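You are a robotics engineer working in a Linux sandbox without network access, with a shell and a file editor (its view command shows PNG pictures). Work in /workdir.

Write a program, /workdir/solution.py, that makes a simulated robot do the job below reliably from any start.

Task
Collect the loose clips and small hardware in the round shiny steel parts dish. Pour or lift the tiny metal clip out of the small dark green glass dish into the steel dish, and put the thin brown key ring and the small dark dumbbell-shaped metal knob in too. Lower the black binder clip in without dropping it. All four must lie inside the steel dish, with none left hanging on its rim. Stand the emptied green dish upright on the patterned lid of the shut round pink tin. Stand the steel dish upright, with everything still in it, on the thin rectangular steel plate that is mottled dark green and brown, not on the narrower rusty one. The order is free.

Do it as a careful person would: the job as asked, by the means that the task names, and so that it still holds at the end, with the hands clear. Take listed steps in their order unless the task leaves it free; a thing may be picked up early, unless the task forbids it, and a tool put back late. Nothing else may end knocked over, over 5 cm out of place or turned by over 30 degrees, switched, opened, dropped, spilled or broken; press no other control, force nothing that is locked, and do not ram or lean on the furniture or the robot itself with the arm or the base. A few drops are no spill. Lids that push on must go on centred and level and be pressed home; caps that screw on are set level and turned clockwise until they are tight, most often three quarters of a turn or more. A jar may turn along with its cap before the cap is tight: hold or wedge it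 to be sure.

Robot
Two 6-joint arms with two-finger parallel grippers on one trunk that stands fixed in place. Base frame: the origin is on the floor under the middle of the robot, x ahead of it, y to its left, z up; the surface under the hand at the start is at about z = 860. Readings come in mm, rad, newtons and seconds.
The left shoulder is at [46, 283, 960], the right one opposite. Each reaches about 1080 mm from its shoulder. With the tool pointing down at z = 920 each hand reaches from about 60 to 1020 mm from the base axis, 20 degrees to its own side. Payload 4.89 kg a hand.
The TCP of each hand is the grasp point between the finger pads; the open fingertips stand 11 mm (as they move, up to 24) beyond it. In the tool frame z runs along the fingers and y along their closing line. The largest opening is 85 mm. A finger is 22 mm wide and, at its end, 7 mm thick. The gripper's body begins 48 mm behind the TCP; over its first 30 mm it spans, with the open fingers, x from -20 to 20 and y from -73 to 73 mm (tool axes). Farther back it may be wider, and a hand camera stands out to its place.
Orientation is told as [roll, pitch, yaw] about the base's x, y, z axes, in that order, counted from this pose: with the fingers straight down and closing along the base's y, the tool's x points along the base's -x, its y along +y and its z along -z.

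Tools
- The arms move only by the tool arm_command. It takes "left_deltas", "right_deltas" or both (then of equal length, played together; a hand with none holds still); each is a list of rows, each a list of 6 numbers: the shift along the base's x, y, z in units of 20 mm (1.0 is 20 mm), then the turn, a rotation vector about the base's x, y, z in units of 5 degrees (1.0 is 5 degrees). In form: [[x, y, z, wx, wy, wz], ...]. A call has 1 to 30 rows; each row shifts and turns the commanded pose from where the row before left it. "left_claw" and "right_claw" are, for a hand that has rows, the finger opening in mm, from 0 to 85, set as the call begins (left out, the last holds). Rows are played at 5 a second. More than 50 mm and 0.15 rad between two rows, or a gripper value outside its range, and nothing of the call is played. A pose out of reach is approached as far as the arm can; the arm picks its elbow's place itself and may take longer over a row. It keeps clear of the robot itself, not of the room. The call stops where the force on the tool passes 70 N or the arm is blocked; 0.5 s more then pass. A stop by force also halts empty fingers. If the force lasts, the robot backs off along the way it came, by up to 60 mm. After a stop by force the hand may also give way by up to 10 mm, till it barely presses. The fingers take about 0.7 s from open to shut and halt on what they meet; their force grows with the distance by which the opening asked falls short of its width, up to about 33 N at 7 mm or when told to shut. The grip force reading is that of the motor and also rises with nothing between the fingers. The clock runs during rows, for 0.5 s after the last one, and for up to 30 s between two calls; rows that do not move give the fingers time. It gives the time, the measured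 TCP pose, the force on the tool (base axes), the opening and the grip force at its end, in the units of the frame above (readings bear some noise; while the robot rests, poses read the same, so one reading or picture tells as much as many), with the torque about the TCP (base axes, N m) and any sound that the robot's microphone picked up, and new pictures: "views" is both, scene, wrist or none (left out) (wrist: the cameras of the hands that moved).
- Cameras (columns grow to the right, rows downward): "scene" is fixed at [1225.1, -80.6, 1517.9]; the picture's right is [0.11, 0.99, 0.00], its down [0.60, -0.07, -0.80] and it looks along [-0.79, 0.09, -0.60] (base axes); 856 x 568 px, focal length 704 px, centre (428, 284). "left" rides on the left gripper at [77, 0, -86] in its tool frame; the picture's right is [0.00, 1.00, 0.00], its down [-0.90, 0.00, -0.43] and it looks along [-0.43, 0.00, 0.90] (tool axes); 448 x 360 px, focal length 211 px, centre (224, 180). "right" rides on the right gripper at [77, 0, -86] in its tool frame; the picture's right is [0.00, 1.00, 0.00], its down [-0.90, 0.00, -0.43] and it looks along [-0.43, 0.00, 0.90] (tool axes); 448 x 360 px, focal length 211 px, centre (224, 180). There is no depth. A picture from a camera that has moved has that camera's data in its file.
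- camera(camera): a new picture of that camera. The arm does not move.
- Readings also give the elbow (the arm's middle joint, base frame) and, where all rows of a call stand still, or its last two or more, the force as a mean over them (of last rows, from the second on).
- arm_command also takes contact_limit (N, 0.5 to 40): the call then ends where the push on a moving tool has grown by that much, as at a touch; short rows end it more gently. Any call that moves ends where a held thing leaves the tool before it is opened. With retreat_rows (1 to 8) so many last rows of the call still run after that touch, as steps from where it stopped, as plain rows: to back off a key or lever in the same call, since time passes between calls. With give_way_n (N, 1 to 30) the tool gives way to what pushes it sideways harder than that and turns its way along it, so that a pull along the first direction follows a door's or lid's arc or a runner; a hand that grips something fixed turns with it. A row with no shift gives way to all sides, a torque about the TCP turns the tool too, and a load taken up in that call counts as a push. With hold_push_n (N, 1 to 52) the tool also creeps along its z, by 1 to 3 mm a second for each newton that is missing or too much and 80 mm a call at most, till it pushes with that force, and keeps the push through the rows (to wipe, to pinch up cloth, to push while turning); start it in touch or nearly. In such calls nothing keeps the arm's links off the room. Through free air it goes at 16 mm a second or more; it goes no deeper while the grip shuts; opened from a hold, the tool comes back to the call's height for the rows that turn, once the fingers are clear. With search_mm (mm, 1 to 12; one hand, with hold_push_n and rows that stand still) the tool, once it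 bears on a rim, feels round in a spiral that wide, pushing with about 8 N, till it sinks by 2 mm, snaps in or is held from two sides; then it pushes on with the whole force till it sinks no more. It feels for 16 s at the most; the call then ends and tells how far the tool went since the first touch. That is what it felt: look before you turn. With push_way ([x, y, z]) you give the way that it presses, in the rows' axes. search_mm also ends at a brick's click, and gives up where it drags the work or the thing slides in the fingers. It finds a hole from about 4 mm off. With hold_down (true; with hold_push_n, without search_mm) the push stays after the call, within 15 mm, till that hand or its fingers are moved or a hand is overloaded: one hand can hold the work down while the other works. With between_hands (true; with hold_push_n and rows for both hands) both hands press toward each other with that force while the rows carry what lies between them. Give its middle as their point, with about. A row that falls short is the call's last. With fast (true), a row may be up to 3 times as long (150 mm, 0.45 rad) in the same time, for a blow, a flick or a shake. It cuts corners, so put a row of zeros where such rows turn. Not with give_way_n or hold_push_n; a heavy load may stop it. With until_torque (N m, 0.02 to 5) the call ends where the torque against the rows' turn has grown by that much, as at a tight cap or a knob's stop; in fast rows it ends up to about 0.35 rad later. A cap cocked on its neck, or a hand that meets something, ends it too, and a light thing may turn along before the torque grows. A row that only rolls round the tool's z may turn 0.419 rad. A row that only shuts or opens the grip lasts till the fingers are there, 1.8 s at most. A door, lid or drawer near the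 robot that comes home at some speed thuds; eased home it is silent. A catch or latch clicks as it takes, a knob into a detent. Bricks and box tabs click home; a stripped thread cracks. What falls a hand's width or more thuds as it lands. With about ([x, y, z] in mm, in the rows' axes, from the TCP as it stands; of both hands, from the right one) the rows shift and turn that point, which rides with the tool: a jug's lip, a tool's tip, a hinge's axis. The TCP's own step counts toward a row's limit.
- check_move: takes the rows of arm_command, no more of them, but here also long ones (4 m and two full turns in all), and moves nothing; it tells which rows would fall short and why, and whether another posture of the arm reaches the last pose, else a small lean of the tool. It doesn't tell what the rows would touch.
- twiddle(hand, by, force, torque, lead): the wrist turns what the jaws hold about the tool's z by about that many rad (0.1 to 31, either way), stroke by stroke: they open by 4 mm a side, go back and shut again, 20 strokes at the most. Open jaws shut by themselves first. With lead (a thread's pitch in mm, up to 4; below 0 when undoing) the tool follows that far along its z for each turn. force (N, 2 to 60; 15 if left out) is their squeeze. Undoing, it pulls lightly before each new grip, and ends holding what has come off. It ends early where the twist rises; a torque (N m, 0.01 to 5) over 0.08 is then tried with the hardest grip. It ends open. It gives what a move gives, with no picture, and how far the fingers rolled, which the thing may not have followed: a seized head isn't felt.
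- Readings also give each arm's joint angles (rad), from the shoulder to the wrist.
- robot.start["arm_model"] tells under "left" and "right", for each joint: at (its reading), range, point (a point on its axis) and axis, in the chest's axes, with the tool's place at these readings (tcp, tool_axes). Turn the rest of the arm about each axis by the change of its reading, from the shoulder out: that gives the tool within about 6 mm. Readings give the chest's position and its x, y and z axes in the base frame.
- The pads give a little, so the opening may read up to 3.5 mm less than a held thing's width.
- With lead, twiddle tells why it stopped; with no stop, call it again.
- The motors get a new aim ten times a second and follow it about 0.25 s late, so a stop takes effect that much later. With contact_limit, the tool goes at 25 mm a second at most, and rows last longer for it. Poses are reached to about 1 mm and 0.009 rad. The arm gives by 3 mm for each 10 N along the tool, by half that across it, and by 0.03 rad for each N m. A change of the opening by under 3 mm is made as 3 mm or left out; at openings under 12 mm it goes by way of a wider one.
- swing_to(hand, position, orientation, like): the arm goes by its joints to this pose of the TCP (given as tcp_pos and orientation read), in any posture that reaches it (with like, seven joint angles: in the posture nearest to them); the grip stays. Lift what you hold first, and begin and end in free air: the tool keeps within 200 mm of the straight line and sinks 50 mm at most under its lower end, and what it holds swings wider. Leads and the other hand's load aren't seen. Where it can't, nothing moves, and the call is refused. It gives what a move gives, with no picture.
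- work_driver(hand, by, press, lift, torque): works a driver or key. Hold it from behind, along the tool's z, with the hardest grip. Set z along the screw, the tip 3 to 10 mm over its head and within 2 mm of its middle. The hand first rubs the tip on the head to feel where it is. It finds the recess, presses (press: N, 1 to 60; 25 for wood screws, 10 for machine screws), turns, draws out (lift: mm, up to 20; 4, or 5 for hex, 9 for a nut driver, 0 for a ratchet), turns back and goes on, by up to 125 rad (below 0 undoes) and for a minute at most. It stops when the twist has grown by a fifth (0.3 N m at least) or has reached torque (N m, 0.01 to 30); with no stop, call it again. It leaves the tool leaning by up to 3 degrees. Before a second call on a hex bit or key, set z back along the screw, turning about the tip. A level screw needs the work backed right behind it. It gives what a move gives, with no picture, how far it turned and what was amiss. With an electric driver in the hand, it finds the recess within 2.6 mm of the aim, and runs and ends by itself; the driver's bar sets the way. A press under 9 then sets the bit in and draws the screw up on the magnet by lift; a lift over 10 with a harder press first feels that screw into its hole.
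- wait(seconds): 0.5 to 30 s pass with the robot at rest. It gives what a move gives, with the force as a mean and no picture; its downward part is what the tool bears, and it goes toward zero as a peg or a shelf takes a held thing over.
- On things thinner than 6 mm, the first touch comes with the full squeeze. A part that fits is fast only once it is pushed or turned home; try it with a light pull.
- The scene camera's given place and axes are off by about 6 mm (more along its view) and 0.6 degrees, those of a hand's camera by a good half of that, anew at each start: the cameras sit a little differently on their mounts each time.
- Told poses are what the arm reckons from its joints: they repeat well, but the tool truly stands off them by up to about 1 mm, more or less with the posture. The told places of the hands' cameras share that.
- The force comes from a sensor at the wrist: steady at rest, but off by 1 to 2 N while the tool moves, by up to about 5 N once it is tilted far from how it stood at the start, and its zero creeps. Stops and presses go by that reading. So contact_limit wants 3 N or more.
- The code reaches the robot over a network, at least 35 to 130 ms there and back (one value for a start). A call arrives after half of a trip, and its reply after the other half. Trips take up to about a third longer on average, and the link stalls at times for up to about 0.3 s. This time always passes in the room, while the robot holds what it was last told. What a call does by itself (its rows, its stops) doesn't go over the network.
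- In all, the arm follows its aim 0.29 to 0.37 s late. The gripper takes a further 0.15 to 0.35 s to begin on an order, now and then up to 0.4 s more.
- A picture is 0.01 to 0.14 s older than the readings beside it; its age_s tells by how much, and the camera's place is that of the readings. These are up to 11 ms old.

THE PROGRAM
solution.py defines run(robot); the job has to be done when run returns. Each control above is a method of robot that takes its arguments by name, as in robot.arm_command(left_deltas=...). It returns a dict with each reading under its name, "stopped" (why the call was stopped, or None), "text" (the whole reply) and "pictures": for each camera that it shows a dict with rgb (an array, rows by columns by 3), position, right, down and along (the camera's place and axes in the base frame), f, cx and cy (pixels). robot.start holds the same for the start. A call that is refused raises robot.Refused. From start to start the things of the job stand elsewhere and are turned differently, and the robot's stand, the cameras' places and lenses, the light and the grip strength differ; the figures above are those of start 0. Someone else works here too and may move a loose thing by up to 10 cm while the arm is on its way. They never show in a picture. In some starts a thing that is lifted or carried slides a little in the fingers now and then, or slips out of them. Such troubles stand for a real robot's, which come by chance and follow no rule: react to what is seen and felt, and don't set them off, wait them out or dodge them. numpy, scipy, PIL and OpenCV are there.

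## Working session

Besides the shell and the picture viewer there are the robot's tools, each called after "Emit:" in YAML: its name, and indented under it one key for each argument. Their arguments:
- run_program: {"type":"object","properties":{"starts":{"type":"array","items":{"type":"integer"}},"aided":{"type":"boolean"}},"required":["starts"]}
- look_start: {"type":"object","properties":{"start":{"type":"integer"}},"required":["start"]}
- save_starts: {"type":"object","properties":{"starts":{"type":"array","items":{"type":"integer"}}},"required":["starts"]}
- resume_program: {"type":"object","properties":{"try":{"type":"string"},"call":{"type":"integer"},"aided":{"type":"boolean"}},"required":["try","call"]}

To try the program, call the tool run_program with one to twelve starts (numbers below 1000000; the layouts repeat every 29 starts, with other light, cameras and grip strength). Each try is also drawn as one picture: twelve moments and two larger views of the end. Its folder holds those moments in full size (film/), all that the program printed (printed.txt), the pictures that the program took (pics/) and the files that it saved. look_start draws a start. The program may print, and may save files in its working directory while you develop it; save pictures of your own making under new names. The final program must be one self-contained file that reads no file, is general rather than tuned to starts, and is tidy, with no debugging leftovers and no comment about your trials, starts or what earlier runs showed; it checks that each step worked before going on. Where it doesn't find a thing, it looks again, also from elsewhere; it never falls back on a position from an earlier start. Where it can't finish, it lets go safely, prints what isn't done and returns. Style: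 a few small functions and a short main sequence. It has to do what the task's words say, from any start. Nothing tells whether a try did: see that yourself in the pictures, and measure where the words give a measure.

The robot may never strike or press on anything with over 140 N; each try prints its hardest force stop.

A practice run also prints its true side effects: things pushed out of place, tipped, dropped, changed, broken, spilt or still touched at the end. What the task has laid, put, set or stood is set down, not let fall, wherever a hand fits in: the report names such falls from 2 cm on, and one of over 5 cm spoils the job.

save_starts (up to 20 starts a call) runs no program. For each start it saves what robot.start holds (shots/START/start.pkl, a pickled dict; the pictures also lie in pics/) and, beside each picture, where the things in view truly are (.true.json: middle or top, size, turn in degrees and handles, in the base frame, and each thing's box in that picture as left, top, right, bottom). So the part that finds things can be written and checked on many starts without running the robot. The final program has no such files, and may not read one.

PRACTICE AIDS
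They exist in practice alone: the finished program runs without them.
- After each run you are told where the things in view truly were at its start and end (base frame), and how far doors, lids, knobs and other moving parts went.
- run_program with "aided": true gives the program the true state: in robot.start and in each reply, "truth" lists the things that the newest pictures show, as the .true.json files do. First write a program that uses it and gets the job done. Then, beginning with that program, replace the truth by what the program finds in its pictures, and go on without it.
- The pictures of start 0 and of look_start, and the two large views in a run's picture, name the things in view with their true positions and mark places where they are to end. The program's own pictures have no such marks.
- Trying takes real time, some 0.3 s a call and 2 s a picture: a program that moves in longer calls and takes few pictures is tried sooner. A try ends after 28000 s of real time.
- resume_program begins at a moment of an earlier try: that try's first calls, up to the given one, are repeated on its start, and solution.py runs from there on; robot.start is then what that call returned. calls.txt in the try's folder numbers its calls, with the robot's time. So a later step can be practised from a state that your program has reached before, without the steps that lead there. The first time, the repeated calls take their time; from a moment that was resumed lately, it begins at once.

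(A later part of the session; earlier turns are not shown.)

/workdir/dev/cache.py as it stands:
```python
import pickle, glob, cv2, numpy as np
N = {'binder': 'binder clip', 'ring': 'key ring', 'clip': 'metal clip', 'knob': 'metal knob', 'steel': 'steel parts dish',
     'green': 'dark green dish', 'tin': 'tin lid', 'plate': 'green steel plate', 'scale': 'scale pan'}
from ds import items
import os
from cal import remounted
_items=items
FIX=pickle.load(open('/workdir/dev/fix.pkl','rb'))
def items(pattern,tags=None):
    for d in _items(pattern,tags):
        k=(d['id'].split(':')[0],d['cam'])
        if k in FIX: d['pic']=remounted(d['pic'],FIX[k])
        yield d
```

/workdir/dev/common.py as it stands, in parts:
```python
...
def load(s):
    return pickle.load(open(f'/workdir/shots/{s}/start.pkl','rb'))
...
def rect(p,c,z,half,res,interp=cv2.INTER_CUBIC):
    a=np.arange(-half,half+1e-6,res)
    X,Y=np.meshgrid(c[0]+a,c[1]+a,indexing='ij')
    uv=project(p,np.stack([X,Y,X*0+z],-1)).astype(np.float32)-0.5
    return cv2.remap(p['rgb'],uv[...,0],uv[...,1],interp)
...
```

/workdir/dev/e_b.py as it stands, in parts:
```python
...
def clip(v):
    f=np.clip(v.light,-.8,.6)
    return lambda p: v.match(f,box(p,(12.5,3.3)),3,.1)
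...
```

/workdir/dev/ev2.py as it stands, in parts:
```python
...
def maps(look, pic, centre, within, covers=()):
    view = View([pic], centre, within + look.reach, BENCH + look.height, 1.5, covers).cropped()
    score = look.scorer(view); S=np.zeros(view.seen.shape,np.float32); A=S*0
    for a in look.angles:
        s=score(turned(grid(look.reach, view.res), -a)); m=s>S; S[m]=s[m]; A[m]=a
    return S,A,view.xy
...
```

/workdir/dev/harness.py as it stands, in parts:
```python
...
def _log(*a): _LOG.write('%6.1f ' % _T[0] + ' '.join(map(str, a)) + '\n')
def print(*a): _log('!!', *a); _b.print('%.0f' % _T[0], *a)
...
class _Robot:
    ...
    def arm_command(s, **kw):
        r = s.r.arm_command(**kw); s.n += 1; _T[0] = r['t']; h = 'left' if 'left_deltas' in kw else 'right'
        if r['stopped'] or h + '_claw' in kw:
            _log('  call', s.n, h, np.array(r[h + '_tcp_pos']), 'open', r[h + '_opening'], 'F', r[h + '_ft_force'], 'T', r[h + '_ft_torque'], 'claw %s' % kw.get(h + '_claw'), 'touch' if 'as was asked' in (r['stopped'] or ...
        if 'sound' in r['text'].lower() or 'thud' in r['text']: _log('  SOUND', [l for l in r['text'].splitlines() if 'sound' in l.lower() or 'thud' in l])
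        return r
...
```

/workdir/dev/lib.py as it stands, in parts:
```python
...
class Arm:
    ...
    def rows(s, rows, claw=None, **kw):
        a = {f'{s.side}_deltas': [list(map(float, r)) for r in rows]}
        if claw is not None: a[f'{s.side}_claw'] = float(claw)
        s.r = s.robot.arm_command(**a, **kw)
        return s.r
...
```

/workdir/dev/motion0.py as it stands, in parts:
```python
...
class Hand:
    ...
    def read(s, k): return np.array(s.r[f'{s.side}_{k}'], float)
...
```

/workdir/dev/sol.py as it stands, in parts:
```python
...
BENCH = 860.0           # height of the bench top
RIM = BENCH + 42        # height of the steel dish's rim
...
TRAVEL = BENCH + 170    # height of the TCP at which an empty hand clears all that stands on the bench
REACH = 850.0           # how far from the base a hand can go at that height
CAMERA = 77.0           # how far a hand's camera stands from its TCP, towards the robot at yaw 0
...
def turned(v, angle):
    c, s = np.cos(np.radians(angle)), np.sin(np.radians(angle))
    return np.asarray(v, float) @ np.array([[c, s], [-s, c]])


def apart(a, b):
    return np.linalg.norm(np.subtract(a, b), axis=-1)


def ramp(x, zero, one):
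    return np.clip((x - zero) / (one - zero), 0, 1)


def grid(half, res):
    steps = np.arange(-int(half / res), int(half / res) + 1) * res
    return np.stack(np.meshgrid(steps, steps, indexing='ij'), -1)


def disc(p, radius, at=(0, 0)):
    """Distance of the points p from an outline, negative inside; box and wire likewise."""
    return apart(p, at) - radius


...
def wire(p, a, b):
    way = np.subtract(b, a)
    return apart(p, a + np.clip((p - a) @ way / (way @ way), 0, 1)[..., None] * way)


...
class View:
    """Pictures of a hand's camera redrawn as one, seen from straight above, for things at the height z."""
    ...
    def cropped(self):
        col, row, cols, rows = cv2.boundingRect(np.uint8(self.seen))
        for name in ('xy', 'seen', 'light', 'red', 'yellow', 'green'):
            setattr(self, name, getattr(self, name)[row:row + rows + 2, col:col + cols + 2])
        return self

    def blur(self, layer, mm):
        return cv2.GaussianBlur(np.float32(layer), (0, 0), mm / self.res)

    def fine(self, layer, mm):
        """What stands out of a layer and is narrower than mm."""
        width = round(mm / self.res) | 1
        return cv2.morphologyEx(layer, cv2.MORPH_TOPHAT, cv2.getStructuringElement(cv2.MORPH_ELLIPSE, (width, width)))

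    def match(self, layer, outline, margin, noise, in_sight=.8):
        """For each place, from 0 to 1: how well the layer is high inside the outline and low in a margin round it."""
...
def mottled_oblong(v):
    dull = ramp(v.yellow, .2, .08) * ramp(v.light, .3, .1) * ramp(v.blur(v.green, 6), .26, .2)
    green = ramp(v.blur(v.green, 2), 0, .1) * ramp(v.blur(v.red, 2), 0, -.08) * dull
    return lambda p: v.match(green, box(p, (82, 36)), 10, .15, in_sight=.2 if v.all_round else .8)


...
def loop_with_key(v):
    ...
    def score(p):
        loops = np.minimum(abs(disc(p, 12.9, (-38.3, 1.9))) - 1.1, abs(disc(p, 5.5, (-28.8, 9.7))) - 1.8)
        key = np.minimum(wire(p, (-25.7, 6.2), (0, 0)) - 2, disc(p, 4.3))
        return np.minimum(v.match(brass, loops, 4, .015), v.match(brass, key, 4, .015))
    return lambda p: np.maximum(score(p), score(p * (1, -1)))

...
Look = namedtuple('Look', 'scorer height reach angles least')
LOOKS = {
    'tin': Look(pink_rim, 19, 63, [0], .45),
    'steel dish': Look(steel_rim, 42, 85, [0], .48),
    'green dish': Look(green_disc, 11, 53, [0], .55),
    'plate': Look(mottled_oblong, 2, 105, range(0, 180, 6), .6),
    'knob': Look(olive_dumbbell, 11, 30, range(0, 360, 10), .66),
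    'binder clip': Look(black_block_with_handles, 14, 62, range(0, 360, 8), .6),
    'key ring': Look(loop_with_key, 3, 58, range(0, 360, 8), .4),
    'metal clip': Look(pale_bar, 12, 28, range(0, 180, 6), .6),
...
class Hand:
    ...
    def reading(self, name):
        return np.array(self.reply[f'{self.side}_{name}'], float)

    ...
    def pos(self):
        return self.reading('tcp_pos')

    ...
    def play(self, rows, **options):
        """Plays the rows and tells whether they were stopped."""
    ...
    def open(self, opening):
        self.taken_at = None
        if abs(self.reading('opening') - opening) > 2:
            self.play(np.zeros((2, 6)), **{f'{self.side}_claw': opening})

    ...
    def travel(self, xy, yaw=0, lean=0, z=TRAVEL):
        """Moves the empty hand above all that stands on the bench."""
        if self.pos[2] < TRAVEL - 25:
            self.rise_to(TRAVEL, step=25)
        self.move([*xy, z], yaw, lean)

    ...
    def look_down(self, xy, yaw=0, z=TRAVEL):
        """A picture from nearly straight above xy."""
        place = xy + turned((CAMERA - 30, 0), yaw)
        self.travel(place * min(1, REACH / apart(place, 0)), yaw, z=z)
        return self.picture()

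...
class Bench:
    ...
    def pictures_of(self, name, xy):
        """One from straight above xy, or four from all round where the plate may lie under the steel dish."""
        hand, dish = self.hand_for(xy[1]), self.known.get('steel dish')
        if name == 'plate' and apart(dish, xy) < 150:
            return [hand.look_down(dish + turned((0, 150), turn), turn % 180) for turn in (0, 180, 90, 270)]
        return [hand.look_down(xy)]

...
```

```bash
cd /workdir/runs; for s in 51 52 53 55; do echo == $s; grep -v ' r 190 ' 011_start$s/log.txt | sed 's/ T \[[^]]*\]//' | grep -E 'locate|!!|STEP|END' | cut -c1-150 | head -42 | awk '/STEP stand the green/{f=1} f || /r 100/' ; done
```

```text
== 51
  62.9   locate steel dish r 100 at [542. -88.] -> 0.75 [543.  -89.5] 0 | true [542.0, -89.0, 881.0] -18.0 0.0s pic 20
  81.8   locate binder clip r 100 at [ 662. -260.] -> 0.76 [ 663.  -258.5] 296 | true [668.0, -270.0, 871.0] -158.0 0.9s pic 21
 117.8   locate steel dish r 100 at [543. -86.] -> 0.76 [543.  -89.5] 0 | true [542.0, -89.0, 881.0] -18.0 0.0s pic 24
 149.2   locate key ring r 100 at [ 534. -211.] -> 0.56 [ 534. -211.] 56 | true [518.0, -230.0, 864.0] 52.0 1.8s pic 25
 180.1   locate steel dish r 100 at [543. -90.] -> 0.74 [541.5 -89.5] 0 | true [542.0, -89.0, 881.0] -18.0 0.0s pic 28
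 186.4   locate green dish r 100 at [602. 200.] -> 0.80 [600.  200.5] 0 | true [600.0, 200.0, 866.0] 90.0 0.0s pic 29
 187.4   locate metal clip r 100 at [600. 200.] -> 0.91 [597.  197.5] 132 | true [600.0, 200.0, 868.0] 90.0 0.2s pic 30
 221.4   locate steel dish r 100 at [542. -88.] -> 0.74 [543.  -89.5] 0 | true [542.0, -89.0, 881.0] -18.0 0.0s pic 33
 235.4   locate knob r 100 at [765. 151.] -> 0.80 [765. 151.] 90 | true [766.0, 151.0, 871.0] 90.0 0.3s pic 34
 263.4 STEP stand the green dish on the tin
 269.7   locate tin r 100 at [730. 324.] -> 0.74 [732.  324.5] 0 | true [732.0, 323.0, 876.0] 90.0 0.0s pic 37
 272.2   locate green dish r 100 at [600. 200.] -> 0.84 [598.5 200.5] 0 | true [600.0, 200.0, 866.0] 90.0 0.0s pic 38
 294.5   locate tin r 120 at [732. 324.] -> 0.65 [730.5 324.5] 0 | true [732.0, 323.0, 876.0] 90.0 0.0s pic 39
 300.5   locate green dish r 100 at [732. 324.] -> 0.79 [735.4 325.7] 0 | true [733.0, 325.0, 885.0] 88.0 0.0s pic 40
 301.5   locate tin r 100 at [730. 324.] -> 0.80 [732.  324.5] 0 | true [732.0, 323.0, 876.0] 90.0 0.0s pic 41
 301.5 STEP stand the steel dish on the plate
 316.6   locate plate r 100 at [ 705. -277.] -> 0.78 [ 702. -277.] 18 | true [704.0, -276.0, 861.0] -169.0 0.5s pic 42
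 319.9   locate steel dish r 100 at [543. -86.] -> 0.75 [541.5 -88. ] 0 | true [542.0, -89.0, 881.0] -18.0 0.0s pic 43
 347.7   locate steel dish r 100 at [ 702. -277.] -> 0.74 [ 702.5 -275.9] 0 | true [705.0, -277.0, 883.0] -19.0 0.0s pic 44
 358.5   locate plate r 100 at [ 702. -277.] -> 0.52 [ 703.5 -278.5] 18 | true [704.0, -276.0, 861.0] -169.0 0.7s pic 45
 372.5   locate plate r 100 at [ 612. -277.] -> 0.51 [ 703.5 -277. ] 18 | true [704.0, -276.0, 861.0] -169.0 0.7s pic 49
 383.7   locate plate r 100 at [ 704. -277.] -> 0.54 [ 703.5 -277. ] 18 | true [704.0, -276.0, 861.0] -169.0 0.7s pic 53
 394.9   locate plate r 100 at [ 702. -187.] -> 0.53 [ 703.5 -277. ] 18 | true [704.0, -276.0, 861.0] -169.0 0.7s pic 57
 406.1   locate plate r 100 at [ 704. -277.] -> 0.53 [ 703.5 -278.5] 18 | true [704.0, -276.0, 861.0] -169.0 0.6s pic 61
 419.1   locate plate r 100 at [ 792. -277.] -> 0.52 [ 703.5 -278.5] 18 | true [704.0, -276.0, 861.0] -169.0 0.6s pic 65
 433.0   locate plate r 100 at [ 704. -278.] -> 0.52 [ 703.5 -277. ] 18 | true [704.0, -276.0, 861.0] -169.0 0.6s pic 69
 446.0   locate plate r 100 at [ 702. -367.] -> 0.54 [ 703.5 -278.5] 18 | true [704.0, -276.0, 861.0] -169.0 0.7s pic 73
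 459.0   locate plate r 100 at [ 704. -278.] -> 0.51 [ 703.5 -277. ] 18 | true [704.0, -276.0, 861.0] -169.0 0.6s pic 77
 533.6 !! Could not stand the steel dish on the plate: the plate was not found
 552.2   locate plate r 100 at [ 702. -277.] -> 0.53 [ 703.5 -277. ] 18 | true [704.0, -276.0, 861.0] -169.0 0.6s pic 105
 564.7   locate plate r 100 at [ 612. -277.] -> 0.52 [ 703.5 -278.5] 18 | true [704.0, -276.0, 861.0] -169.0 0.6s pic 109
 576.0   locate plate r 100 at [ 704. -278.] -> 0.53 [ 703.5 -277. ] 18 | true [704.0, -276.0, 861.0] -169.0 0.7s pic 113
 589.0   locate plate r 100 at [ 702. -187.] -> 0.53 [ 703.5 -277. ] 18 | true [704.0, -276.0, 861.0] -169.0 0.6s pic 117
== 52
  64.4   locate steel dish r 100 at [346. 152.] -> 0.79 [346.5 152.5] 0 | true [346.0, 153.0, 881.0] 113.0 0.0s pic 20
  86.3   locate binder clip r 100 at [ 646. -348.] -> 0.73 [ 646.5 -348.5] 112 | true [641.0, -339.0, 871.0] 24.0 1.0s pic 21
 127.5   locate steel dish r 100 at [346. 152.] -> 0.77 [346.5 152.5] 0 | true [346.0, 153.0, 881.0] 113.0 0.0s pic 24
 162.2   locate key ring r 100 at [ 351. -198.] -> 0.58 [ 352.5 -197.5] 168 | true [376.0, -205.0, 864.0] 172.0 1.8s pic 25
 199.1   locate steel dish r 100 at [346. 152.] -> 0.79 [346.5 154. ] 0 | true [346.0, 153.0, 881.0] 113.0 0.0s pic 28
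 201.6   locate green dish r 100 at [550. 200.] -> 0.81 [550.5 200.5] 0 | true [550.0, 200.0, 866.0] 90.0 0.0s pic 29
 202.8   locate metal clip r 100 at [550. 200.] -> 0.91 [547.5 197.5] 132 | true [550.0, 200.0, 868.0] 90.0 0.2s pic 30
 234.3   locate steel dish r 100 at [346. 154.] -> 0.78 [346.5 152.5] 0 | true [346.0, 153.0, 881.0] 113.0 0.0s pic 33
 245.0   locate knob r 100 at [717. 152.] -> 0.83 [717.  152.5] 90 | true [716.0, 151.0, 871.0] 90.0 0.3s pic 34
 273.2 STEP stand the green dish on the tin
 278.7   locate tin r 100 at [682. 324.] -> 0.75 [682.5 324.5] 0 | true [682.0, 323.0, 876.0] 90.0 0.0s pic 37
 280.7   locate green dish r 100 at [550. 200.] -> 0.84 [549.  200.5] 0 | true [550.0, 200.0, 866.0] 90.0 0.0s pic 38
 303.1   locate tin r 120 at [682. 324.] -> 0.58 [681. 326.] 0 | true [682.0, 323.0, 876.0] 90.0 0.0s pic 39
 309.2   locate green dish r 100 at [682. 324.] -> 0.80 [684.  325.3] 0 | true [682.0, 324.0, 885.0] 88.0 0.0s pic 40
 310.4   locate tin r 100 at [681. 326.] -> 0.82 [682.5 324.5] 0 | true [682.0, 323.0, 876.0] 90.0 0.0s pic 41
 310.4 STEP stand the steel dish on the plate
 324.1   locate plate r 100 at [ 606. -332.] -> 0.79 [ 604.5 -332. ] 18 | true [605.0, -333.0, 861.0] 12.0 0.5s pic 42
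 329.7   locate steel dish r 100 at [346. 154.] -> 0.78 [346.5 154. ] 0 | true [346.0, 153.0, 881.0] 113.0 0.0s pic 43
 370.7   locate steel dish r 100 at [ 604. -332.] -> 0.72 [ 604.4 -331.7] 0 | true [606.0, -331.0, 883.0] 112.0 0.0s pic 44
 380.6   locate plate r 100 at [ 604. -332.] -> 0.77 [ 607.5 -332. ] 18 | true [605.0, -333.0, 861.0] 12.0 0.7s pic 45
 380.6 STEP withdraw the hands
 384.6 !! All done.
 384.6 END cpu 75
== 53
  66.2   locate steel dish r 100 at [387.  56.] -> 0.79 [388.5  56.5] 0 | true [388.0, 55.0, 881.0] 83.0 0.0s pic 20
  88.6   locate binder clip r 100 at [ 572. -278.] -> 0.67 [ 571.5 -278. ] 192 | true [560.0, -281.0, 871.0] 102.0 0.9s pic 21
 124.6   locate steel dish r 100 at [388.  56.] -> 0.79 [388.5  55. ] 0 | true [388.0, 55.0, 881.0] 83.0 0.0s pic 24
 159.8   locate key ring r 100 at [ 459. -198.] -> 0.47 [ 463.5 -197.5] 296 | true [454.0, -174.0, 864.0] -67.0 1.7s pic 25
 199.8   locate steel dish r 100 at [388.  56.] -> 0.80 [388.5  55. ] 0 | true [388.0, 55.0, 881.0] 83.0 0.0s pic 28
 203.1   locate green dish r 100 at [549. 202.] -> 0.79 [549.  200.5] 0 | true [550.0, 200.0, 866.0] 90.0 0.0s pic 29
 204.2   locate metal clip r 100 at [549. 200.] -> 0.89 [547.5 197.5] 132 | true [550.0, 200.0, 868.0] 90.0 0.2s pic 30
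 235.9   locate steel dish r 100 at [388.  56.] -> 0.79 [387.  55.] 0 | true [388.0, 55.0, 881.0] 83.0 0.0s pic 33
 245.8   locate knob r 100 at [716. 152.] -> 0.85 [715.5 152.5] 90 | true [716.0, 151.0, 871.0] 90.0 0.3s pic 34
 273.8 STEP stand the green dish on the tin
 279.2   locate tin r 100 at [682. 324.] -> 0.76 [681.  324.5] 0 | true [682.0, 323.0, 876.0] 90.0 0.0s pic 37
 281.1   locate green dish r 100 at [549. 200.] -> 0.83 [549.  200.5] 0 | true [550.0, 200.0, 866.0] 90.0 0.0s pic 38
 302.9   locate tin r 120 at [681. 324.] -> 0.59 [681. 326.] 0 | true [682.0, 323.0, 876.0] 90.0 0.0s pic 39
 309.1   locate green dish r 100 at [681. 324.] -> 0.79 [683.7 325.9] 0 | true [681.0, 324.0, 885.0] 89.0 0.0s pic 40
 310.2   locate tin r 100 at [681. 326.] -> 0.86 [681.  324.5] 0 | true [682.0, 323.0, 876.0] 90.0 0.0s pic 41
 310.2 STEP stand the steel dish on the plate
 324.4   locate plate r 100 at [ 546. -316.] -> 0.84 [ 546.  -315.5] 96 | true [547.0, -315.0, 861.0] 91.0 0.5s pic 42
 330.1   locate steel dish r 100 at [388.  56.] -> 0.78 [388.5  55. ] 0 | true [388.0, 55.0, 881.0] 83.0 0.0s pic 43
 367.6   locate steel dish r 100 at [ 547. -316.] -> 0.75 [ 554.5 -314. ] 0 | true [552.0, -315.0, 883.0] 78.0 0.0s pic 44
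 378.1   locate plate r 100 at [ 546. -316.] -> 0.79 [ 546.  -315.5] 96 | true [547.0, -315.0, 861.0] 91.0 0.7s pic 45
 378.1 STEP withdraw the hands
 382.2 !! All done.
 382.2 END cpu 75
== 55
  63.3   locate steel dish r 100 at [332. 128.] -> 0.72 [331.5 128.5] 0 | true [331.0, 128.0, 881.0] 34.0 0.0s pic 20
  86.7   locate binder clip r 100 at [ 590. -175.] -> 0.76 [ 586.5 -173.5] 136 | true [578.0, -166.0, 871.0] 48.0 0.9s pic 21
 123.3   locate steel dish r 100 at [332. 128.] -> 0.74 [331.5 128.5] 0 | true [331.0, 128.0, 881.0] 34.0 0.0s pic 24
 160.2   locate key ring r 100 at [663. -14.] -> 0.34 [711.  -44.5] 280 | true [378.0, -97.0, 864.0] -106.0 1.8s pic 25
 164.1   locate key ring r 100 at [711. -44.] -> 0.34 [663.    3.5] 72 | true [378.0, -97.0, 864.0] -106.0 1.7s pic 26
 173.9   locate key ring r 100 at [663.   4.] -> 0.33 [711. -43.] 280 | true [378.0, -97.0, 864.0] -106.0 1.7s pic 27
 181.7   locate key ring r 100 at [ 370. -121.] -> 0.36 [ 370.5 -121. ] 256 | true [378.0, -97.0, 864.0] -106.0 1.6s pic 28
 188.3   locate key ring r 100 at [608. 394.] -> 0.32 [598.5 393.5] 304 | true [378.0, -97.0, 864.0] -106.0 1.7s pic 29
 191.4   locate key ring r 100 at [670. 277.] -> 0.34 [718.5 256. ] 136 | true [378.0, -97.0, 864.0] -106.0 1.7s pic 30
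 194.3   locate key ring r 100 at [718. 256.] -> 0.31 [657.  182.5] 264 | true [378.0, -97.0, 864.0] -106.0 1.7s pic 31
 258.2   locate key ring r 100 at [ 371. -121.] -> 0.41 [ 370.8 -121.3] 256 | true [378.0, -97.0, 864.0] -106.0 1.7s pic 44
 295.3   locate steel dish r 100 at [332. 128.] -> 0.74 [333.  128.5] 0 | true [331.0, 128.0, 881.0] 34.0 0.0s pic 47
 297.6   locate green dish r 100 at [500. 251.] -> 0.79 [499.8 251.2] 0 | true [500.0, 250.0, 866.0] 90.0 0.0s pic 48
 298.6   locate metal clip r 100 at [500. 251.] -> 0.91 [496.8 248.2] 132 | true [500.0, 250.0, 868.0] 90.0 0.2s pic 49
 328.3   locate steel dish r 100 at [332. 130.] -> 0.73 [333.  128.5] 0 | true [331.0, 128.0, 881.0] 34.0 0.0s pic 52
 338.4   locate knob r 100 at [666. 203.] -> 0.84 [666.3 201.7] 90 | true [666.0, 201.0, 871.0] 90.0 0.3s pic 53
 365.8 STEP stand the green dish on the tin
 371.2   locate tin r 100 at [632. 374.] -> 0.76 [631.8 373.7] 0 | true [632.0, 373.0, 876.0] 90.0 0.0s pic 56
 373.1   locate green dish r 100 at [500. 251.] -> 0.83 [499.8 251.2] 0 | true [500.0, 250.0, 866.0] 90.0 0.0s pic 57
 394.7   locate tin r 120 at [632. 374.] -> 0.56 [631.8 373.7] 0 | true [632.0, 373.0, 876.0] 90.0 0.0s pic 58
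 401.3   locate green dish r 100 at [632. 373.] -> 0.78 [634.5 374. ] 0 | true [632.0, 373.0, 885.0] 90.0 0.0s pic 59
 403.2   locate tin r 100 at [632. 374.] -> 0.84 [631.8 373.7] 0 | true [632.0, 373.0, 876.0] 90.0 0.0s pic 60
 403.2 STEP stand the steel dish on the plate
 416.2   locate plate r 100 at [ 542. -176.] -> 0.82 [ 541.8 -176.3] 42 | true [543.0, -176.0, 861.0] 37.0 0.5s pic 61
 422.7   locate steel dish r 100 at [332. 130.] -> 0.74 [333.  128.5] 0 | true [331.0, 128.0, 881.0] 34.0 0.0s pic 62
 456.9   locate steel dish r 100 at [ 541. -177.] -> 0.76 [ 542.5 -175.2] 0 | true [544.0, -175.0, 883.0] 29.0 0.0s pic 63
 466.2   locate plate r 100 at [ 542. -176.] -> 0.70 [ 543.3 -176.3] 42 | true [543.0, -176.0, 861.0] 37.0 0.6s pic 64
 466.2 STEP withdraw the hands
 470.1 !! All done.
 470.1 END cpu 119
```

```bash
cd /workdir/dev; cat > t10.py <<'E'
from ev2 import *
from common import rect
its=list(items('011_start55')); rows=[]
sel=[its[28],its[44],list(items('011_start53'))[25],list(items('011_start52'))[25]]
for d in sel:
    t=d['truth']['key ring']; c=np.array(t['centre'][:2])
    v=View([d['pic']],c,50,BENCH+3,.5)
    glints = (v.fine(v.light, 12) - .3).clip(0)
    brass = (v.fine(v.blur(v.yellow + .5 * v.green, .9), 12) + .3 * glints).clip(0, .25)
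    g=lambda x: cv2.cvtColor(np.uint8(np.clip(x,0,255)),8)
    rows.append(np.hstack([cv2.resize(d['pic']['rgb'],(250,201))[...,::-1],rect(d['pic'],c,BENCH+3,50,.5)[...,::-1],g(v.light*150+128),g(v.yellow*500+128),g(v.green*500+128),g(brass*1000)]))
cv2.imwrite('a.png',np.vstack(rows))
E
python t10.py
```

```text
(no output)
```

View /workdir/dev/a.png

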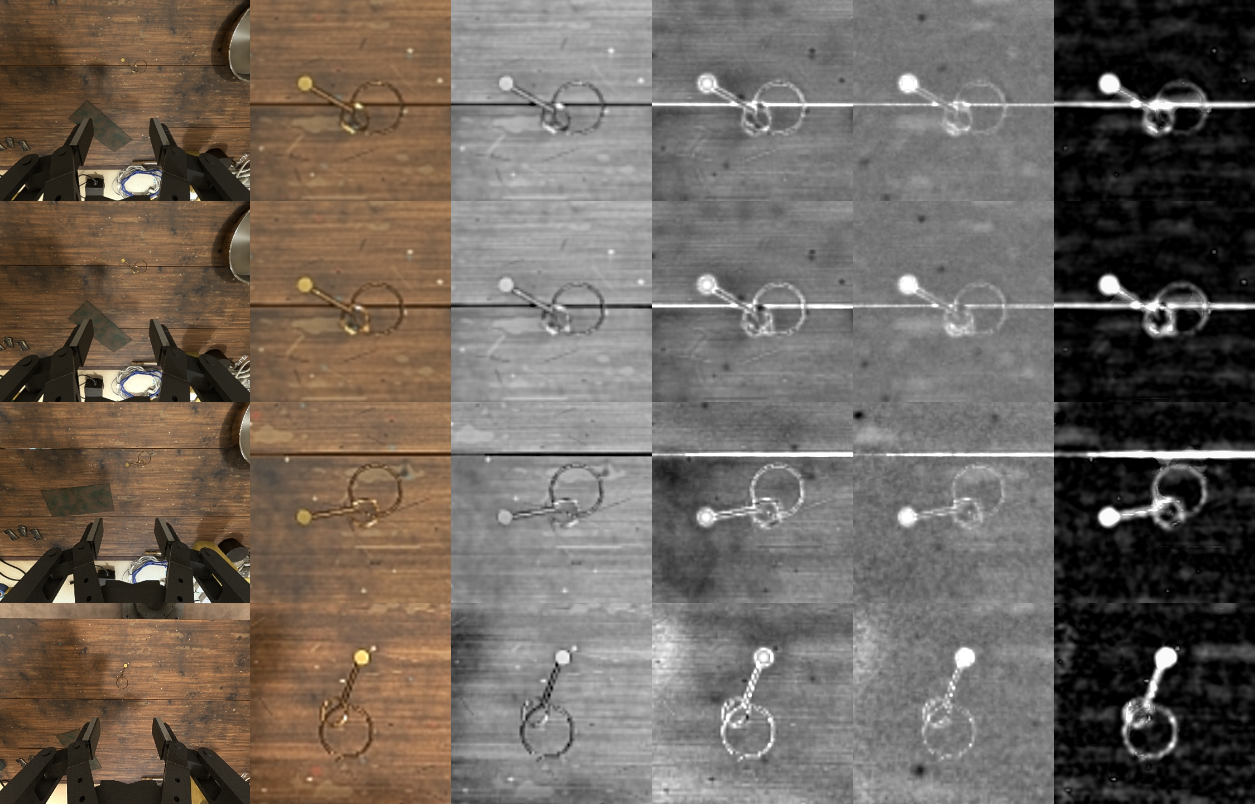

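```bash
cd /workdir/dev; cat > e_h.py <<'E'
from ev2 import *
import sys, pickle
cv2.setNumThreads(1)
part=int(sys.argv[1])
data=[]
for p in ('008*','009*','010*','011*'):
    for d in items(p):
        if d['cam']=='scene' or d.get('held'): continue
        n=int(d['id'].split(':')[1]); t=d['truth'].get('key ring')
        if d['id'].startswith('008'):
            ok=d['tag'] in ('over ring','over knob','over tin') or d['tag']=='survey'
        else:
            ok=any(c[0]=='key ring' for c in d['calls'])
        if ok: data.append(d)
data=data[part::2]; print(len(data))
def variants(v):
    glints = (v.fine(v.light, 12) - .3).clip(0)
    raw = v.fine(v.blur(v.yellow + .5 * v.green, .9), 12) + .3 * glints
    b0=raw.clip(0,.25)
    b1=cv2.morphologyEx(raw, cv2.MORPH_TOPHAT, np.ones((1,41))).clip(0,.25)
    b2=cv2.morphologyEx(raw, cv2.MORPH_TOPHAT, np.ones((1,41))).clip(0,.12)
    gold=(v.green+.2*v.light).clip(0,.35)*ramp(v.yellow,0,.1)
    def score(p):
        big=abs(disc(p, 12.9, (-38.3, 1.9))) - 1.1
        loops = np.minimum(big, abs(disc(p, 5.5, (-28.8, 9.7))) - 1.8)
        key = np.minimum(wire(p, (-25.7, 6.2), (0, 0)) - 2, disc(p, 4.3))
        l0,k0=v.match(b0, loops, 4, .015), v.match(b0, key, 4, .015)
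        l1,k1=v.match(b1, loops, 4, .015), v.match(b1, key, 4, .015)
        l2=v.match(b2, loops, 4, .015)
        return np.array([np.minimum(l0,k0), np.minimum(l1,k1), np.minimum(l2,k1), np.sqrt(l2*k1), (l2*k1*ball)**(1/3), np.sqrt(np.minimum(l2,k1)*ball)])
    ball=v.match(gold, disc(grid(12,v.res),4.3), 5, .04)
    return lambda p: np.maximum(score(p), score(p*(1,-1)))
out=[]
for d in data:
    p=d['pic']; t=d['truth'].get('key ring'); ctr=p['position'][:2]+p['along'][:2]*100
    sd=d['truth'].get('steel parts dish'); cov=[(np.array(sd['centre'][:2]),RIM,78),(np.array(sd['centre'][:2]),BENCH,62)] if sd else []
    v=View([p],ctr,190+58,BENCH+3,1.5,cov).cropped(); f=variants(v)
    S=np.max([f(turned(grid(58,1.5),-a)) for a in range(0,360,8)],0)*(apart(v.xy,ctr)<190)
    c=np.array(t['centre'][:2])+turned((24.3,-4.2),t['yaw']) if t else np.array([9e3,9e3])
    dist=apart(v.xy,c); on=t and t['centre'][2]<870
    tr=(S*(dist<6)).max((1,2)); near=(S*((dist>=10)&(dist<70))).max((1,2)); fa=(S*(dist>=70)).max((1,2))
    out.append((d['id'],d['tag'],apart(c,ctr) if on else 999,tr,near,fa))
pickle.dump(out,open('h%d.pkl'%part,'wb'))
E
(timeout 3000 python e_h.py 0 > h0.txt 2>&1 &) ; timeout 3000 python e_h.py 1 > h1.txt 2>&1; cat h0.txt h1.txt
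```

```text
Still running in the background as job /tmp/bash_jobs.1000/9ce47eaa2c9e (pid 3310).
```

```bash
cd /workdir/dev; sleep 20; cat h0.txt h1.txt; cat > r_h.py <<'E'
import pickle, numpy as np
np.set_printoptions(precision=2,suppress=True,linewidth=200)
o=pickle.load(open('h0.pkl','rb'))+pickle.load(open('h1.pkl','rb'))
for lo,hi in ((0,50),(50,130),(130,180)):
    s=[x for x in o if lo<=x[2]<hi]; T=np.array([x[3] for x in s]); Nr=np.array([x[4] for x in s])
    print(lo,hi,len(s),'min',T.min(0),'p10',np.percentile(T,10,0),'med',np.median(T,0),'true-near min',(T-Nr).min(0))
F=np.array([x[5] for x in o]); print('false max',F.max(0),'p95',np.percentile(F,95,0),'med',np.median(F,0))
for x in sorted([x for x in o if x[2]<130],key=lambda x:x[3][0])[:8]: print(x[0],x[1],'%.0f'%x[2],x[3],x[4])
E
python r_h.py
```

```text
112
111
0 50 27 min [0.36 0.42 0.45 0.46 0.4  0.3 ] p10 [0.44 0.48 0.48 0.52 0.59 0.59] med [0.55 0.55 0.57 0.62 0.66 0.64] true-near min [ 0.09  0.14  0.16  0.13  0.01 -0.04]
50 130 18 min [0.39 0.39 0.41 0.43 0.24 0.19] p10 [0.41 0.4  0.42 0.47 0.25 0.2 ] med [0.47 0.47 0.5  0.56 0.57 0.57] true-near min [ 0.06  0.06  0.08  0.04 -0.09 -0.12]
130 180 15 min [0. 0. 0. 0. 0. 0.] p10 [0. 0. 0. 0. 0. 0.] med [0.4  0.4  0.4  0.44 0.52 0.52] true-near min [-0.28 -0.27 -0.26 -0.29 -0.29 -0.27]
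false max [0.39 0.39 0.38 0.48 0.47 0.46] p95 [0.35 0.35 0.34 0.42 0.43 0.43] med [0.3  0.3  0.3  0.37 0.33 0.3 ]
011_start55:14 put the binder clip in the steel dish 43 [0.36 0.42 0.45 0.46 0.54 0.56] [0.27 0.28 0.29 0.33 0.35 0.36]
011_start55:28 put the key ring in the steel dish 18 [0.37 0.46 0.48 0.52 0.6  0.62] [0.26 0.3  0.3  0.34 0.35 0.33]
009_start49:14 put the binder clip in the steel dish 81 [0.39 0.39 0.42 0.43 0.5  0.53] [0.3  0.3  0.34 0.39 0.47 0.47]
011_start55:38 put the key ring in the steel dish 66 [0.4  0.44 0.46 0.47 0.55 0.6 ] [0.26 0.26 0.25 0.33 0.3  0.3 ]
011_start55:44 put the key ring in the steel dish 19 [0.41 0.47 0.51 0.55 0.62 0.62] [0.26 0.3  0.29 0.34 0.31 0.3 ]
009_start50:14 put the binder clip in the steel dish 67 [0.41 0.41 0.42 0.49 0.56 0.55] [0.31 0.31 0.31 0.32 0.33 0.34]
010_start33:14 binder 87 [0.41 0.45 0.46 0.52 0.57 0.57] [0.29 0.3  0.3  0.32 0.36 0.34]
008_start48:6 survey 58 [0.44 0.39 0.41 0.52 0.6  0.57] [0.37 0.33 0.33 0.33 0.32 0.3 ]
```

```bash
cd /workdir/dev; cat > e_i.py <<'E'
from ev2 import *
import sys, pickle
cv2.setNumThreads(1)
part=int(sys.argv[1])
o=pickle.load(open('h0.pkl','rb'))+pickle.load(open('h1.pkl','rb'))
ids={x[0] for x in o if x[2]<130 or x[5][2]>.335}
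data=[d for p in ('008*','009*','010*','011*') for d in items(p) if d['id'] in ids][part::2]; print(len(data))
def ring(v):
    glints = (v.fine(v.light, 12) - .3).clip(0)
    raw = v.fine(v.blur(v.yellow + .5 * v.green, .9), 12) + .3 * glints
    b=cv2.morphologyEx(raw, cv2.MORPH_TOPHAT, np.ones((1,int(60/v.res)|1)))
    def score(p):
        loops = np.minimum(abs(disc(p, 12.9, (-38.3, 1.9))) - 1.1, abs(disc(p, 5.5, (-28.8, 9.7))) - 1.8)
        key = np.minimum(wire(p, (-25.7, 6.2), (0, 0)) - 2, disc(p, 4.3))
        return np.minimum(v.match(b.clip(0,.12), loops, 4, .015), v.match(b.clip(0,.25), key, 4, .015))
    return lambda p: np.maximum(score(p), score(p*(1,-1)))
out=[]
for d in data:
    p=d['pic']; t=d['truth'].get('key ring'); ctr=p['position'][:2]+p['along'][:2]*100
    sd=d['truth'].get('steel parts dish'); cov=[(np.array(sd['centre'][:2]),RIM,78),(np.array(sd['centre'][:2]),BENCH,62)] if sd else []
    S,A,xy=maps(LOOKS['key ring']._replace(scorer=ring),p,ctr,190,cov); S*=apart(xy,ctr)<190
    c=np.array(t['centre'][:2])+turned((24.3,-4.2),t['yaw']) if t else np.array([9e3,9e3])
    dist=apart(xy,c); on=t and t['centre'][2]<870 and apart(c,ctr)<130
    for kind,m in (('true',dist<6),('false',dist>70)):
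        if kind=='true' and not on: continue
        i=np.unravel_index((S*m).argmax(),S.shape)
        v=View([p],xy[i],66,BENCH+3,.75,cov); f=ring(v)
        R=np.max([f(turned(grid(58,.75),-a)) for a in A[i]+np.arange(-4,5,2)],0)*(apart(v.xy,xy[i])<6)
        mid=xy[i]+turned((-22,4),A[i]); v=View([p],mid,50,BENCH+3,1.5,cov); dd=apart(v.xy,mid); w=v.seen*(dd<50)
        wood=((abs(v.blur(v.red,3))<.15)*(abs(v.blur(v.green,3))<.12)*(abs(v.blur(v.light,3))<.8)*w).sum()/w.sum()
        out.append((kind,d['id'],S[i],R.max(),wood,xy[i],apart(xy[i],ctr)))
pickle.dump(out,open('i%d.pkl'%part,'wb'))
E
(timeout 570 python e_i.py 0 > h0.txt 2>&1 &) ; timeout 570 python e_i.py 1 > h1.txt 2>&1; sleep 15; cat h0.txt h1.txt; python - <<'E'
import pickle, numpy as np
np.set_printoptions(precision=2,suppress=True,linewidth=200)
o=pickle.load(open('i0.pkl','rb'))+pickle.load(open('i1.pkl','rb'))
for k in ('true','false'):
    s=sorted([x for x in o if x[0]==k],key=lambda x:x[3]*(1 if k=='true' else -1)); a=np.array([x[2:5] for x in s])
    print(k,len(s),'min',a.min(0),'med',np.median(a,0),'max',a.max(0))
    for x in s[:10]: print('  ',x[1],np.array(x[2:5]),x[5],'%.0f'%x[6])
E
```

```text
30
29
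true 45 min [0.41 0.45 0.94] med [0.54 0.62 0.99] max [0.65 0.72 1.  ]
   009_start49:14 [0.42 0.45 0.96] [ 397.31 -144.84] 76
   009_start50:14 [0.42 0.47 0.99] [ 383.5  -144.42] 64
   011_start55:14 [0.45 0.47 0.99] [ 370.79 -121.2 ] 47
   008_start48:6 [0.41 0.48 0.98] [ 404.05 -210.33] 58
   008_start37:6 [0.46 0.49 0.95] [ 403.72 -249.69] 64
   011_start55:38 [0.46 0.5  0.99] [ 369.92 -121.17] 69
   010_start33:14 [0.46 0.53 0.99] [ 404.69 -107.55] 84
   009_start49:25 [0.48 0.54 0.99] [ 398.9  -145.15] 15
   011_start55:28 [0.48 0.54 0.99] [ 370.09 -120.71] 16
   009_start49:15 [0.53 0.55 1.  ] [ 399.72 -142.84] 106
false 59 min [0.24 0.23 0.04] med [0.28 0.29 0.98] max [0.38 0.41 1.  ]
   009_start49:18 [0.38 0.41 0.38] [ 624.18 -283.18] 156
   008_start48:3 [0.36 0.38 0.27] [678.73 282.72] 100
   009_start50:15 [0.32 0.38 0.31] [ 520.27 -319.98] 190
   008_start42:3 [0.34 0.38 0.3 ] [692.8 311.6] 136
   008_start44:29 [0.35 0.37 0.3 ] [672.61 378.48] 22
   011_start53:15 [0.36 0.37 0.51] [ 581.78 -272.24] 160
   008_start39:29 [0.34 0.37 0.41] [759.05 237.23] 36
   010_start33:10 [0.36 0.36 0.58] [721.61 214.5 ] 170
   010_start31:19 [0.35 0.36 0.19] [ 747.62 -327.86] 84
   008_start36:3 [0.34 0.36 0.29] [626.59 333.19] 116
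```

```bash
cd /workdir/dev; python - <<'E'
import pickle, numpy as np
np.set_printoptions(precision=2,suppress=True,linewidth=200)
o=pickle.load(open('i0.pkl','rb'))+pickle.load(open('i1.pkl','rb'))
for k in ('true','false'):
    print(k,np.sort([x[2]*(.7+.3*x[4]) for x in o if x[0]==k])[::1 if k=='true' else -1][:10])
s=open('sol.py').read()
def rep(a,b,n=1):
    global s
    assert s.count(a)==n,(a,s.count(a)); s=s.replace(a,b)
rep('''    brass = (v.fine(v.blur(v.yellow + .5 * v.green, .9), 12) + .3 * glints).clip(0, .25)
''','''    brass = v.fine(v.blur(v.yellow + .5 * v.green, .9), 12) + .3 * glints
    brass = cv2.morphologyEx(brass, cv2.MORPH_TOPHAT, np.ones((1, 41)))   # without the gaps between the planks
    uncluttered = .7 + .3 * v.blur((abs(v.blur(v.red, 3)) < .15) & (abs(v.blur(v.green, 3)) < .12), 25)
''')
rep('''np.minimum(v.match(brass, loops, 4, .015), v.match(brass, key, 4, .015))
    return lambda p: np.maximum(score(p), score(p * (1, -1)))''','''np.minimum(v.match(brass.clip(0, .12), loops, 4, .015), v.match(brass.clip(0, .25), key, 4, .015))
    return lambda p: np.maximum(score(p), score(p * (1, -1))) * uncluttered''')
rep("Look(loop_with_key, 3, 58, range(0, 360, 8), .4)","Look(loop_with_key, 3, 58, range(0, 360, 8), .38)")
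open('sol.py','w').write(s)
E
cat > x_reach.py <<'E'

def run(robot):
    h = Hand(robot, 'right')
    for z in (1030, 1070):
        for yaw in (0, 90):
            for y in (-450, -280, -120, 0):
                ok = 0
                for x in range(800, 1000, 15):
                    d = (np.array([x, y, z]) - h.pos) / 20
                    r = robot.r.check_move(right_deltas=[[*d, 0, 0, yaw / 5]])
                    if x == 800 and y == -450 and yaw == 0 and z == 1030: print(r['text'][:300])
                    if 'short' in r['text'] and 'no row' not in r['text'].lower(): break
                    ok = x
                print(z, yaw, y, ok, 'shoulder dist %.0f' % np.hypot(ok - 46, y + 283))
    print(r['text'][:400])
E
cat sol.py x_reach.py harness.py > ../solution.py
```

```text
true [0.41 0.41 0.42 0.44 0.45 0.46 0.46 0.46 0.48 0.48]
false [0.34 0.32 0.32 0.31 0.31 0.31 0.3  0.3  0.3  0.29]
```

Emit:
run_program:
  starts: [51]
  aided: true

```text
start 51: the program ran to its end; ended at 7 s after 106 calls; force stops 0; side effects: none; picture: runs/012_start51/film.png
truly, at the start (base frame, mm): binder clip middle [668.0, -270.0, 871.0], turned -158.0 degrees; steel parts dish middle [542.0, -89.0, 881.0], turned -18.0 degrees; metal clip middle [600.0, 200.0, 868.0], turned 90.0 degrees; key ring middle [518.0, -230.0, 864.0], turned 52.0 degrees; metal knob middle [766.0, 151.0, 871.0], turned 90.0 degrees; dark green dish middle [600.0, 200.0, 866.0], turned 90.0 degrees; tin lid middle [732.0, 323.0, 876.0], turned 90.0 degrees; green steel plate middle [704.0, -276.0, 861.0], turned -169.0 degrees; clip handle middle [663.0, -259.0, 873.0], turned to -0.0 degrees (shut 0.0, open 32.0); scale pan middle [745.0, 25.0, 972.0], slid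 to 0.0 (shut 0.0, open 20.0); clip jaw middle [597.0, 197.0, 872.0], turned to -0.0 degrees (shut 0.0, open 25.0); long bolt middle [761.0, -87.0, 868.0], turned 90.0 degrees; gasket eye middle [807.0, -126.0, 871.0], turned 88.0 degrees; hinge leaf middle [700.0, -452.0, 862.0], turned 98.0 degrees; spring scale middle [766.0, 23.0, 904.0], turned 84.0 degrees; thin white lead middle [827.0, -106.0, 868.0]
truly, at the end (base frame, mm): binder clip middle [668.0, -270.0, 871.0], turned -158.0 degrees; steel parts dish middle [542.0, -89.0, 881.0], turned -18.0 degrees; metal clip middle [600.0, 200.0, 868.0], turned 90.0 degrees; key ring middle [518.0, -230.0, 864.0], turned 52.0 degrees; metal knob middle [766.0, 151.0, 871.0], turned 90.0 degrees; dark green dish middle [600.0, 200.0, 866.0], turned 90.0 degrees; tin lid middle [732.0, 323.0, 876.0], turned 90.0 degrees; green steel plate middle [704.0, -276.0, 861.0], turned -169.0 degrees; clip handle middle [663.0, -259.0, 873.0], turned to -0.0 degrees (shut 0.0, open 32.0); scale pan middle [745.0, 25.0, 972.0], slid to 0.0 (shut 0.0, open 20.0); clip jaw middle [597.0, 197.0, 872.0], turned to -0.0 degrees (shut 0.0, open 25.0); long bolt middle [761.0, -87.0, 868.0], turned 90.0 degrees; gasket eye middle [807.0, -126.0, 871.0], turned 88.0 degrees; hinge leaf middle [700.0, -452.0, 862.0], turned 98.0 degrees; spring scale middle [766.0, 23.0, 904.0], turned 84.0 degrees; thin white lead middle [827.0, -106.0, 868.0]
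truly, parts that move: clip handle turns from 0 (shut) to 32 (open) degrees: -0 at the start, -0 to -0 on the way, -0 at the end; scale pan slides from 0 (shut) to 20 (open) mm: 0 at the start, 0 to 0 on the way, 0 at the end; clip jaw turns from 0 (shut) to 25 (open) degrees: -0 at the start, -0 to -0 on the way, -0 at the end
0 every row is in reach
0 1030 0 -450 920 shoulder dist 890
0 1030 0 -280 905 shoulder dist 859
0 1030 0 -120 875 shoulder dist 845
0 1030 0 0 815 shoulder dist 819
0 1030 90 -450 920 shoulder dist 890
0 1030 90 -280 905 shoulder dist 859
0 1030 90 -120 875 shoulder dist 845
0 1030 90 0 815 shoulder dist 819
0 1070 0 -450 905 shoulder dist 875
0 1070 0 -280 890 shoulder dist 844
0 1070 0 -120 845 shoulder dist 815
0 1070 0 0 800 shoulder dist 805
0 1070 90 -450 905 shoulder dist 875
0 1070 90 -280 890 shoulder dist 844
0 1070 90 -120 845 shoulder dist 815
0 1070 90 0 800 shoulder dist 805
0 right hand would fall short: row 1 (row 1: joint 3 at its end (1 is at the shoulder); short by 18.0 mm and 0.07 rad; no clear posture reaches the last pose from here; it does with the tool turned by [0.0, -0.524, 0.0] rad about the base axes)
```

```bash
cd /workdir/dev; python - <<'E'
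s=open('sol.py').read()
def rep(a,b,n=1):
    global s
    assert s.count(a)==n,(a,s.count(a)); s=s.replace(a,b)
rep("REACH = 850.0           # how far from the base a hand can go at that height","REACH = 810.0           # how far from its shoulder a hand can go at that height")
rep('''        place = xy + turned((CAMERA - 30, 0), yaw)
        self.travel(place * min(1, REACH / apart(place, 0)), yaw, z=z)
''','''        shoulder = np.array([46, self.sign * 283])
        way = xy + turned((CAMERA - 30, 0), yaw) - shoulder
        self.travel(shoulder + way * min(1, REACH / apart(way, 0)), yaw, z=z)
''')
rep('''            return [hand.look_down(dish + turned((0, 150), turn), turn % 180) for turn in (0, 180, 90, 270)]
''','''            sides = (90, 0), (270, 0), (180, 45), (0, 135)
            return [hand.look_down(dish + turned((165, 0), side), yaw) for side, yaw in sides]
''')
rep("in_sight=.2 if v.all_round","in_sight=.17 if v.all_round")
open('sol.py','w').write(s)
E
cat > x_drop.py <<'E'

# ---- deliberate drops, to practise the recovery
_rng = np.random.default_rng()
_dropped = set()
_carry = Hand.carry
def _dcarry(self, xy, yaw=None, step=20):
    if self.taken_at is not None and _TAG[0] not in _dropped:
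        _dropped.add(_TAG[0]); f = _rng.choice([0, _rng.uniform(.1, .9), _rng.uniform(.1, .9), _rng.uniform(.6, 1)])
        if f: _carry(self, self.pos[:2] + f * (xy - self.pos[:2]), None, step)
        w = float(self.reading('opening')); _log('DROP at %.2f' % f, self.pos)
        self.robot.arm_command(**{self.side + '_deltas': [[0] * 6] * 3, self.side + '_claw': min(85, w + 10)})
        self.play(np.zeros((3, 6)), **{self.side + '_claw': 0})
    _carry(self, xy, yaw, step)
Hand.carry = _dcarry
E
cat sol.py harness.py x_drop.py > ../solution.py
```

```text
(no output)
```

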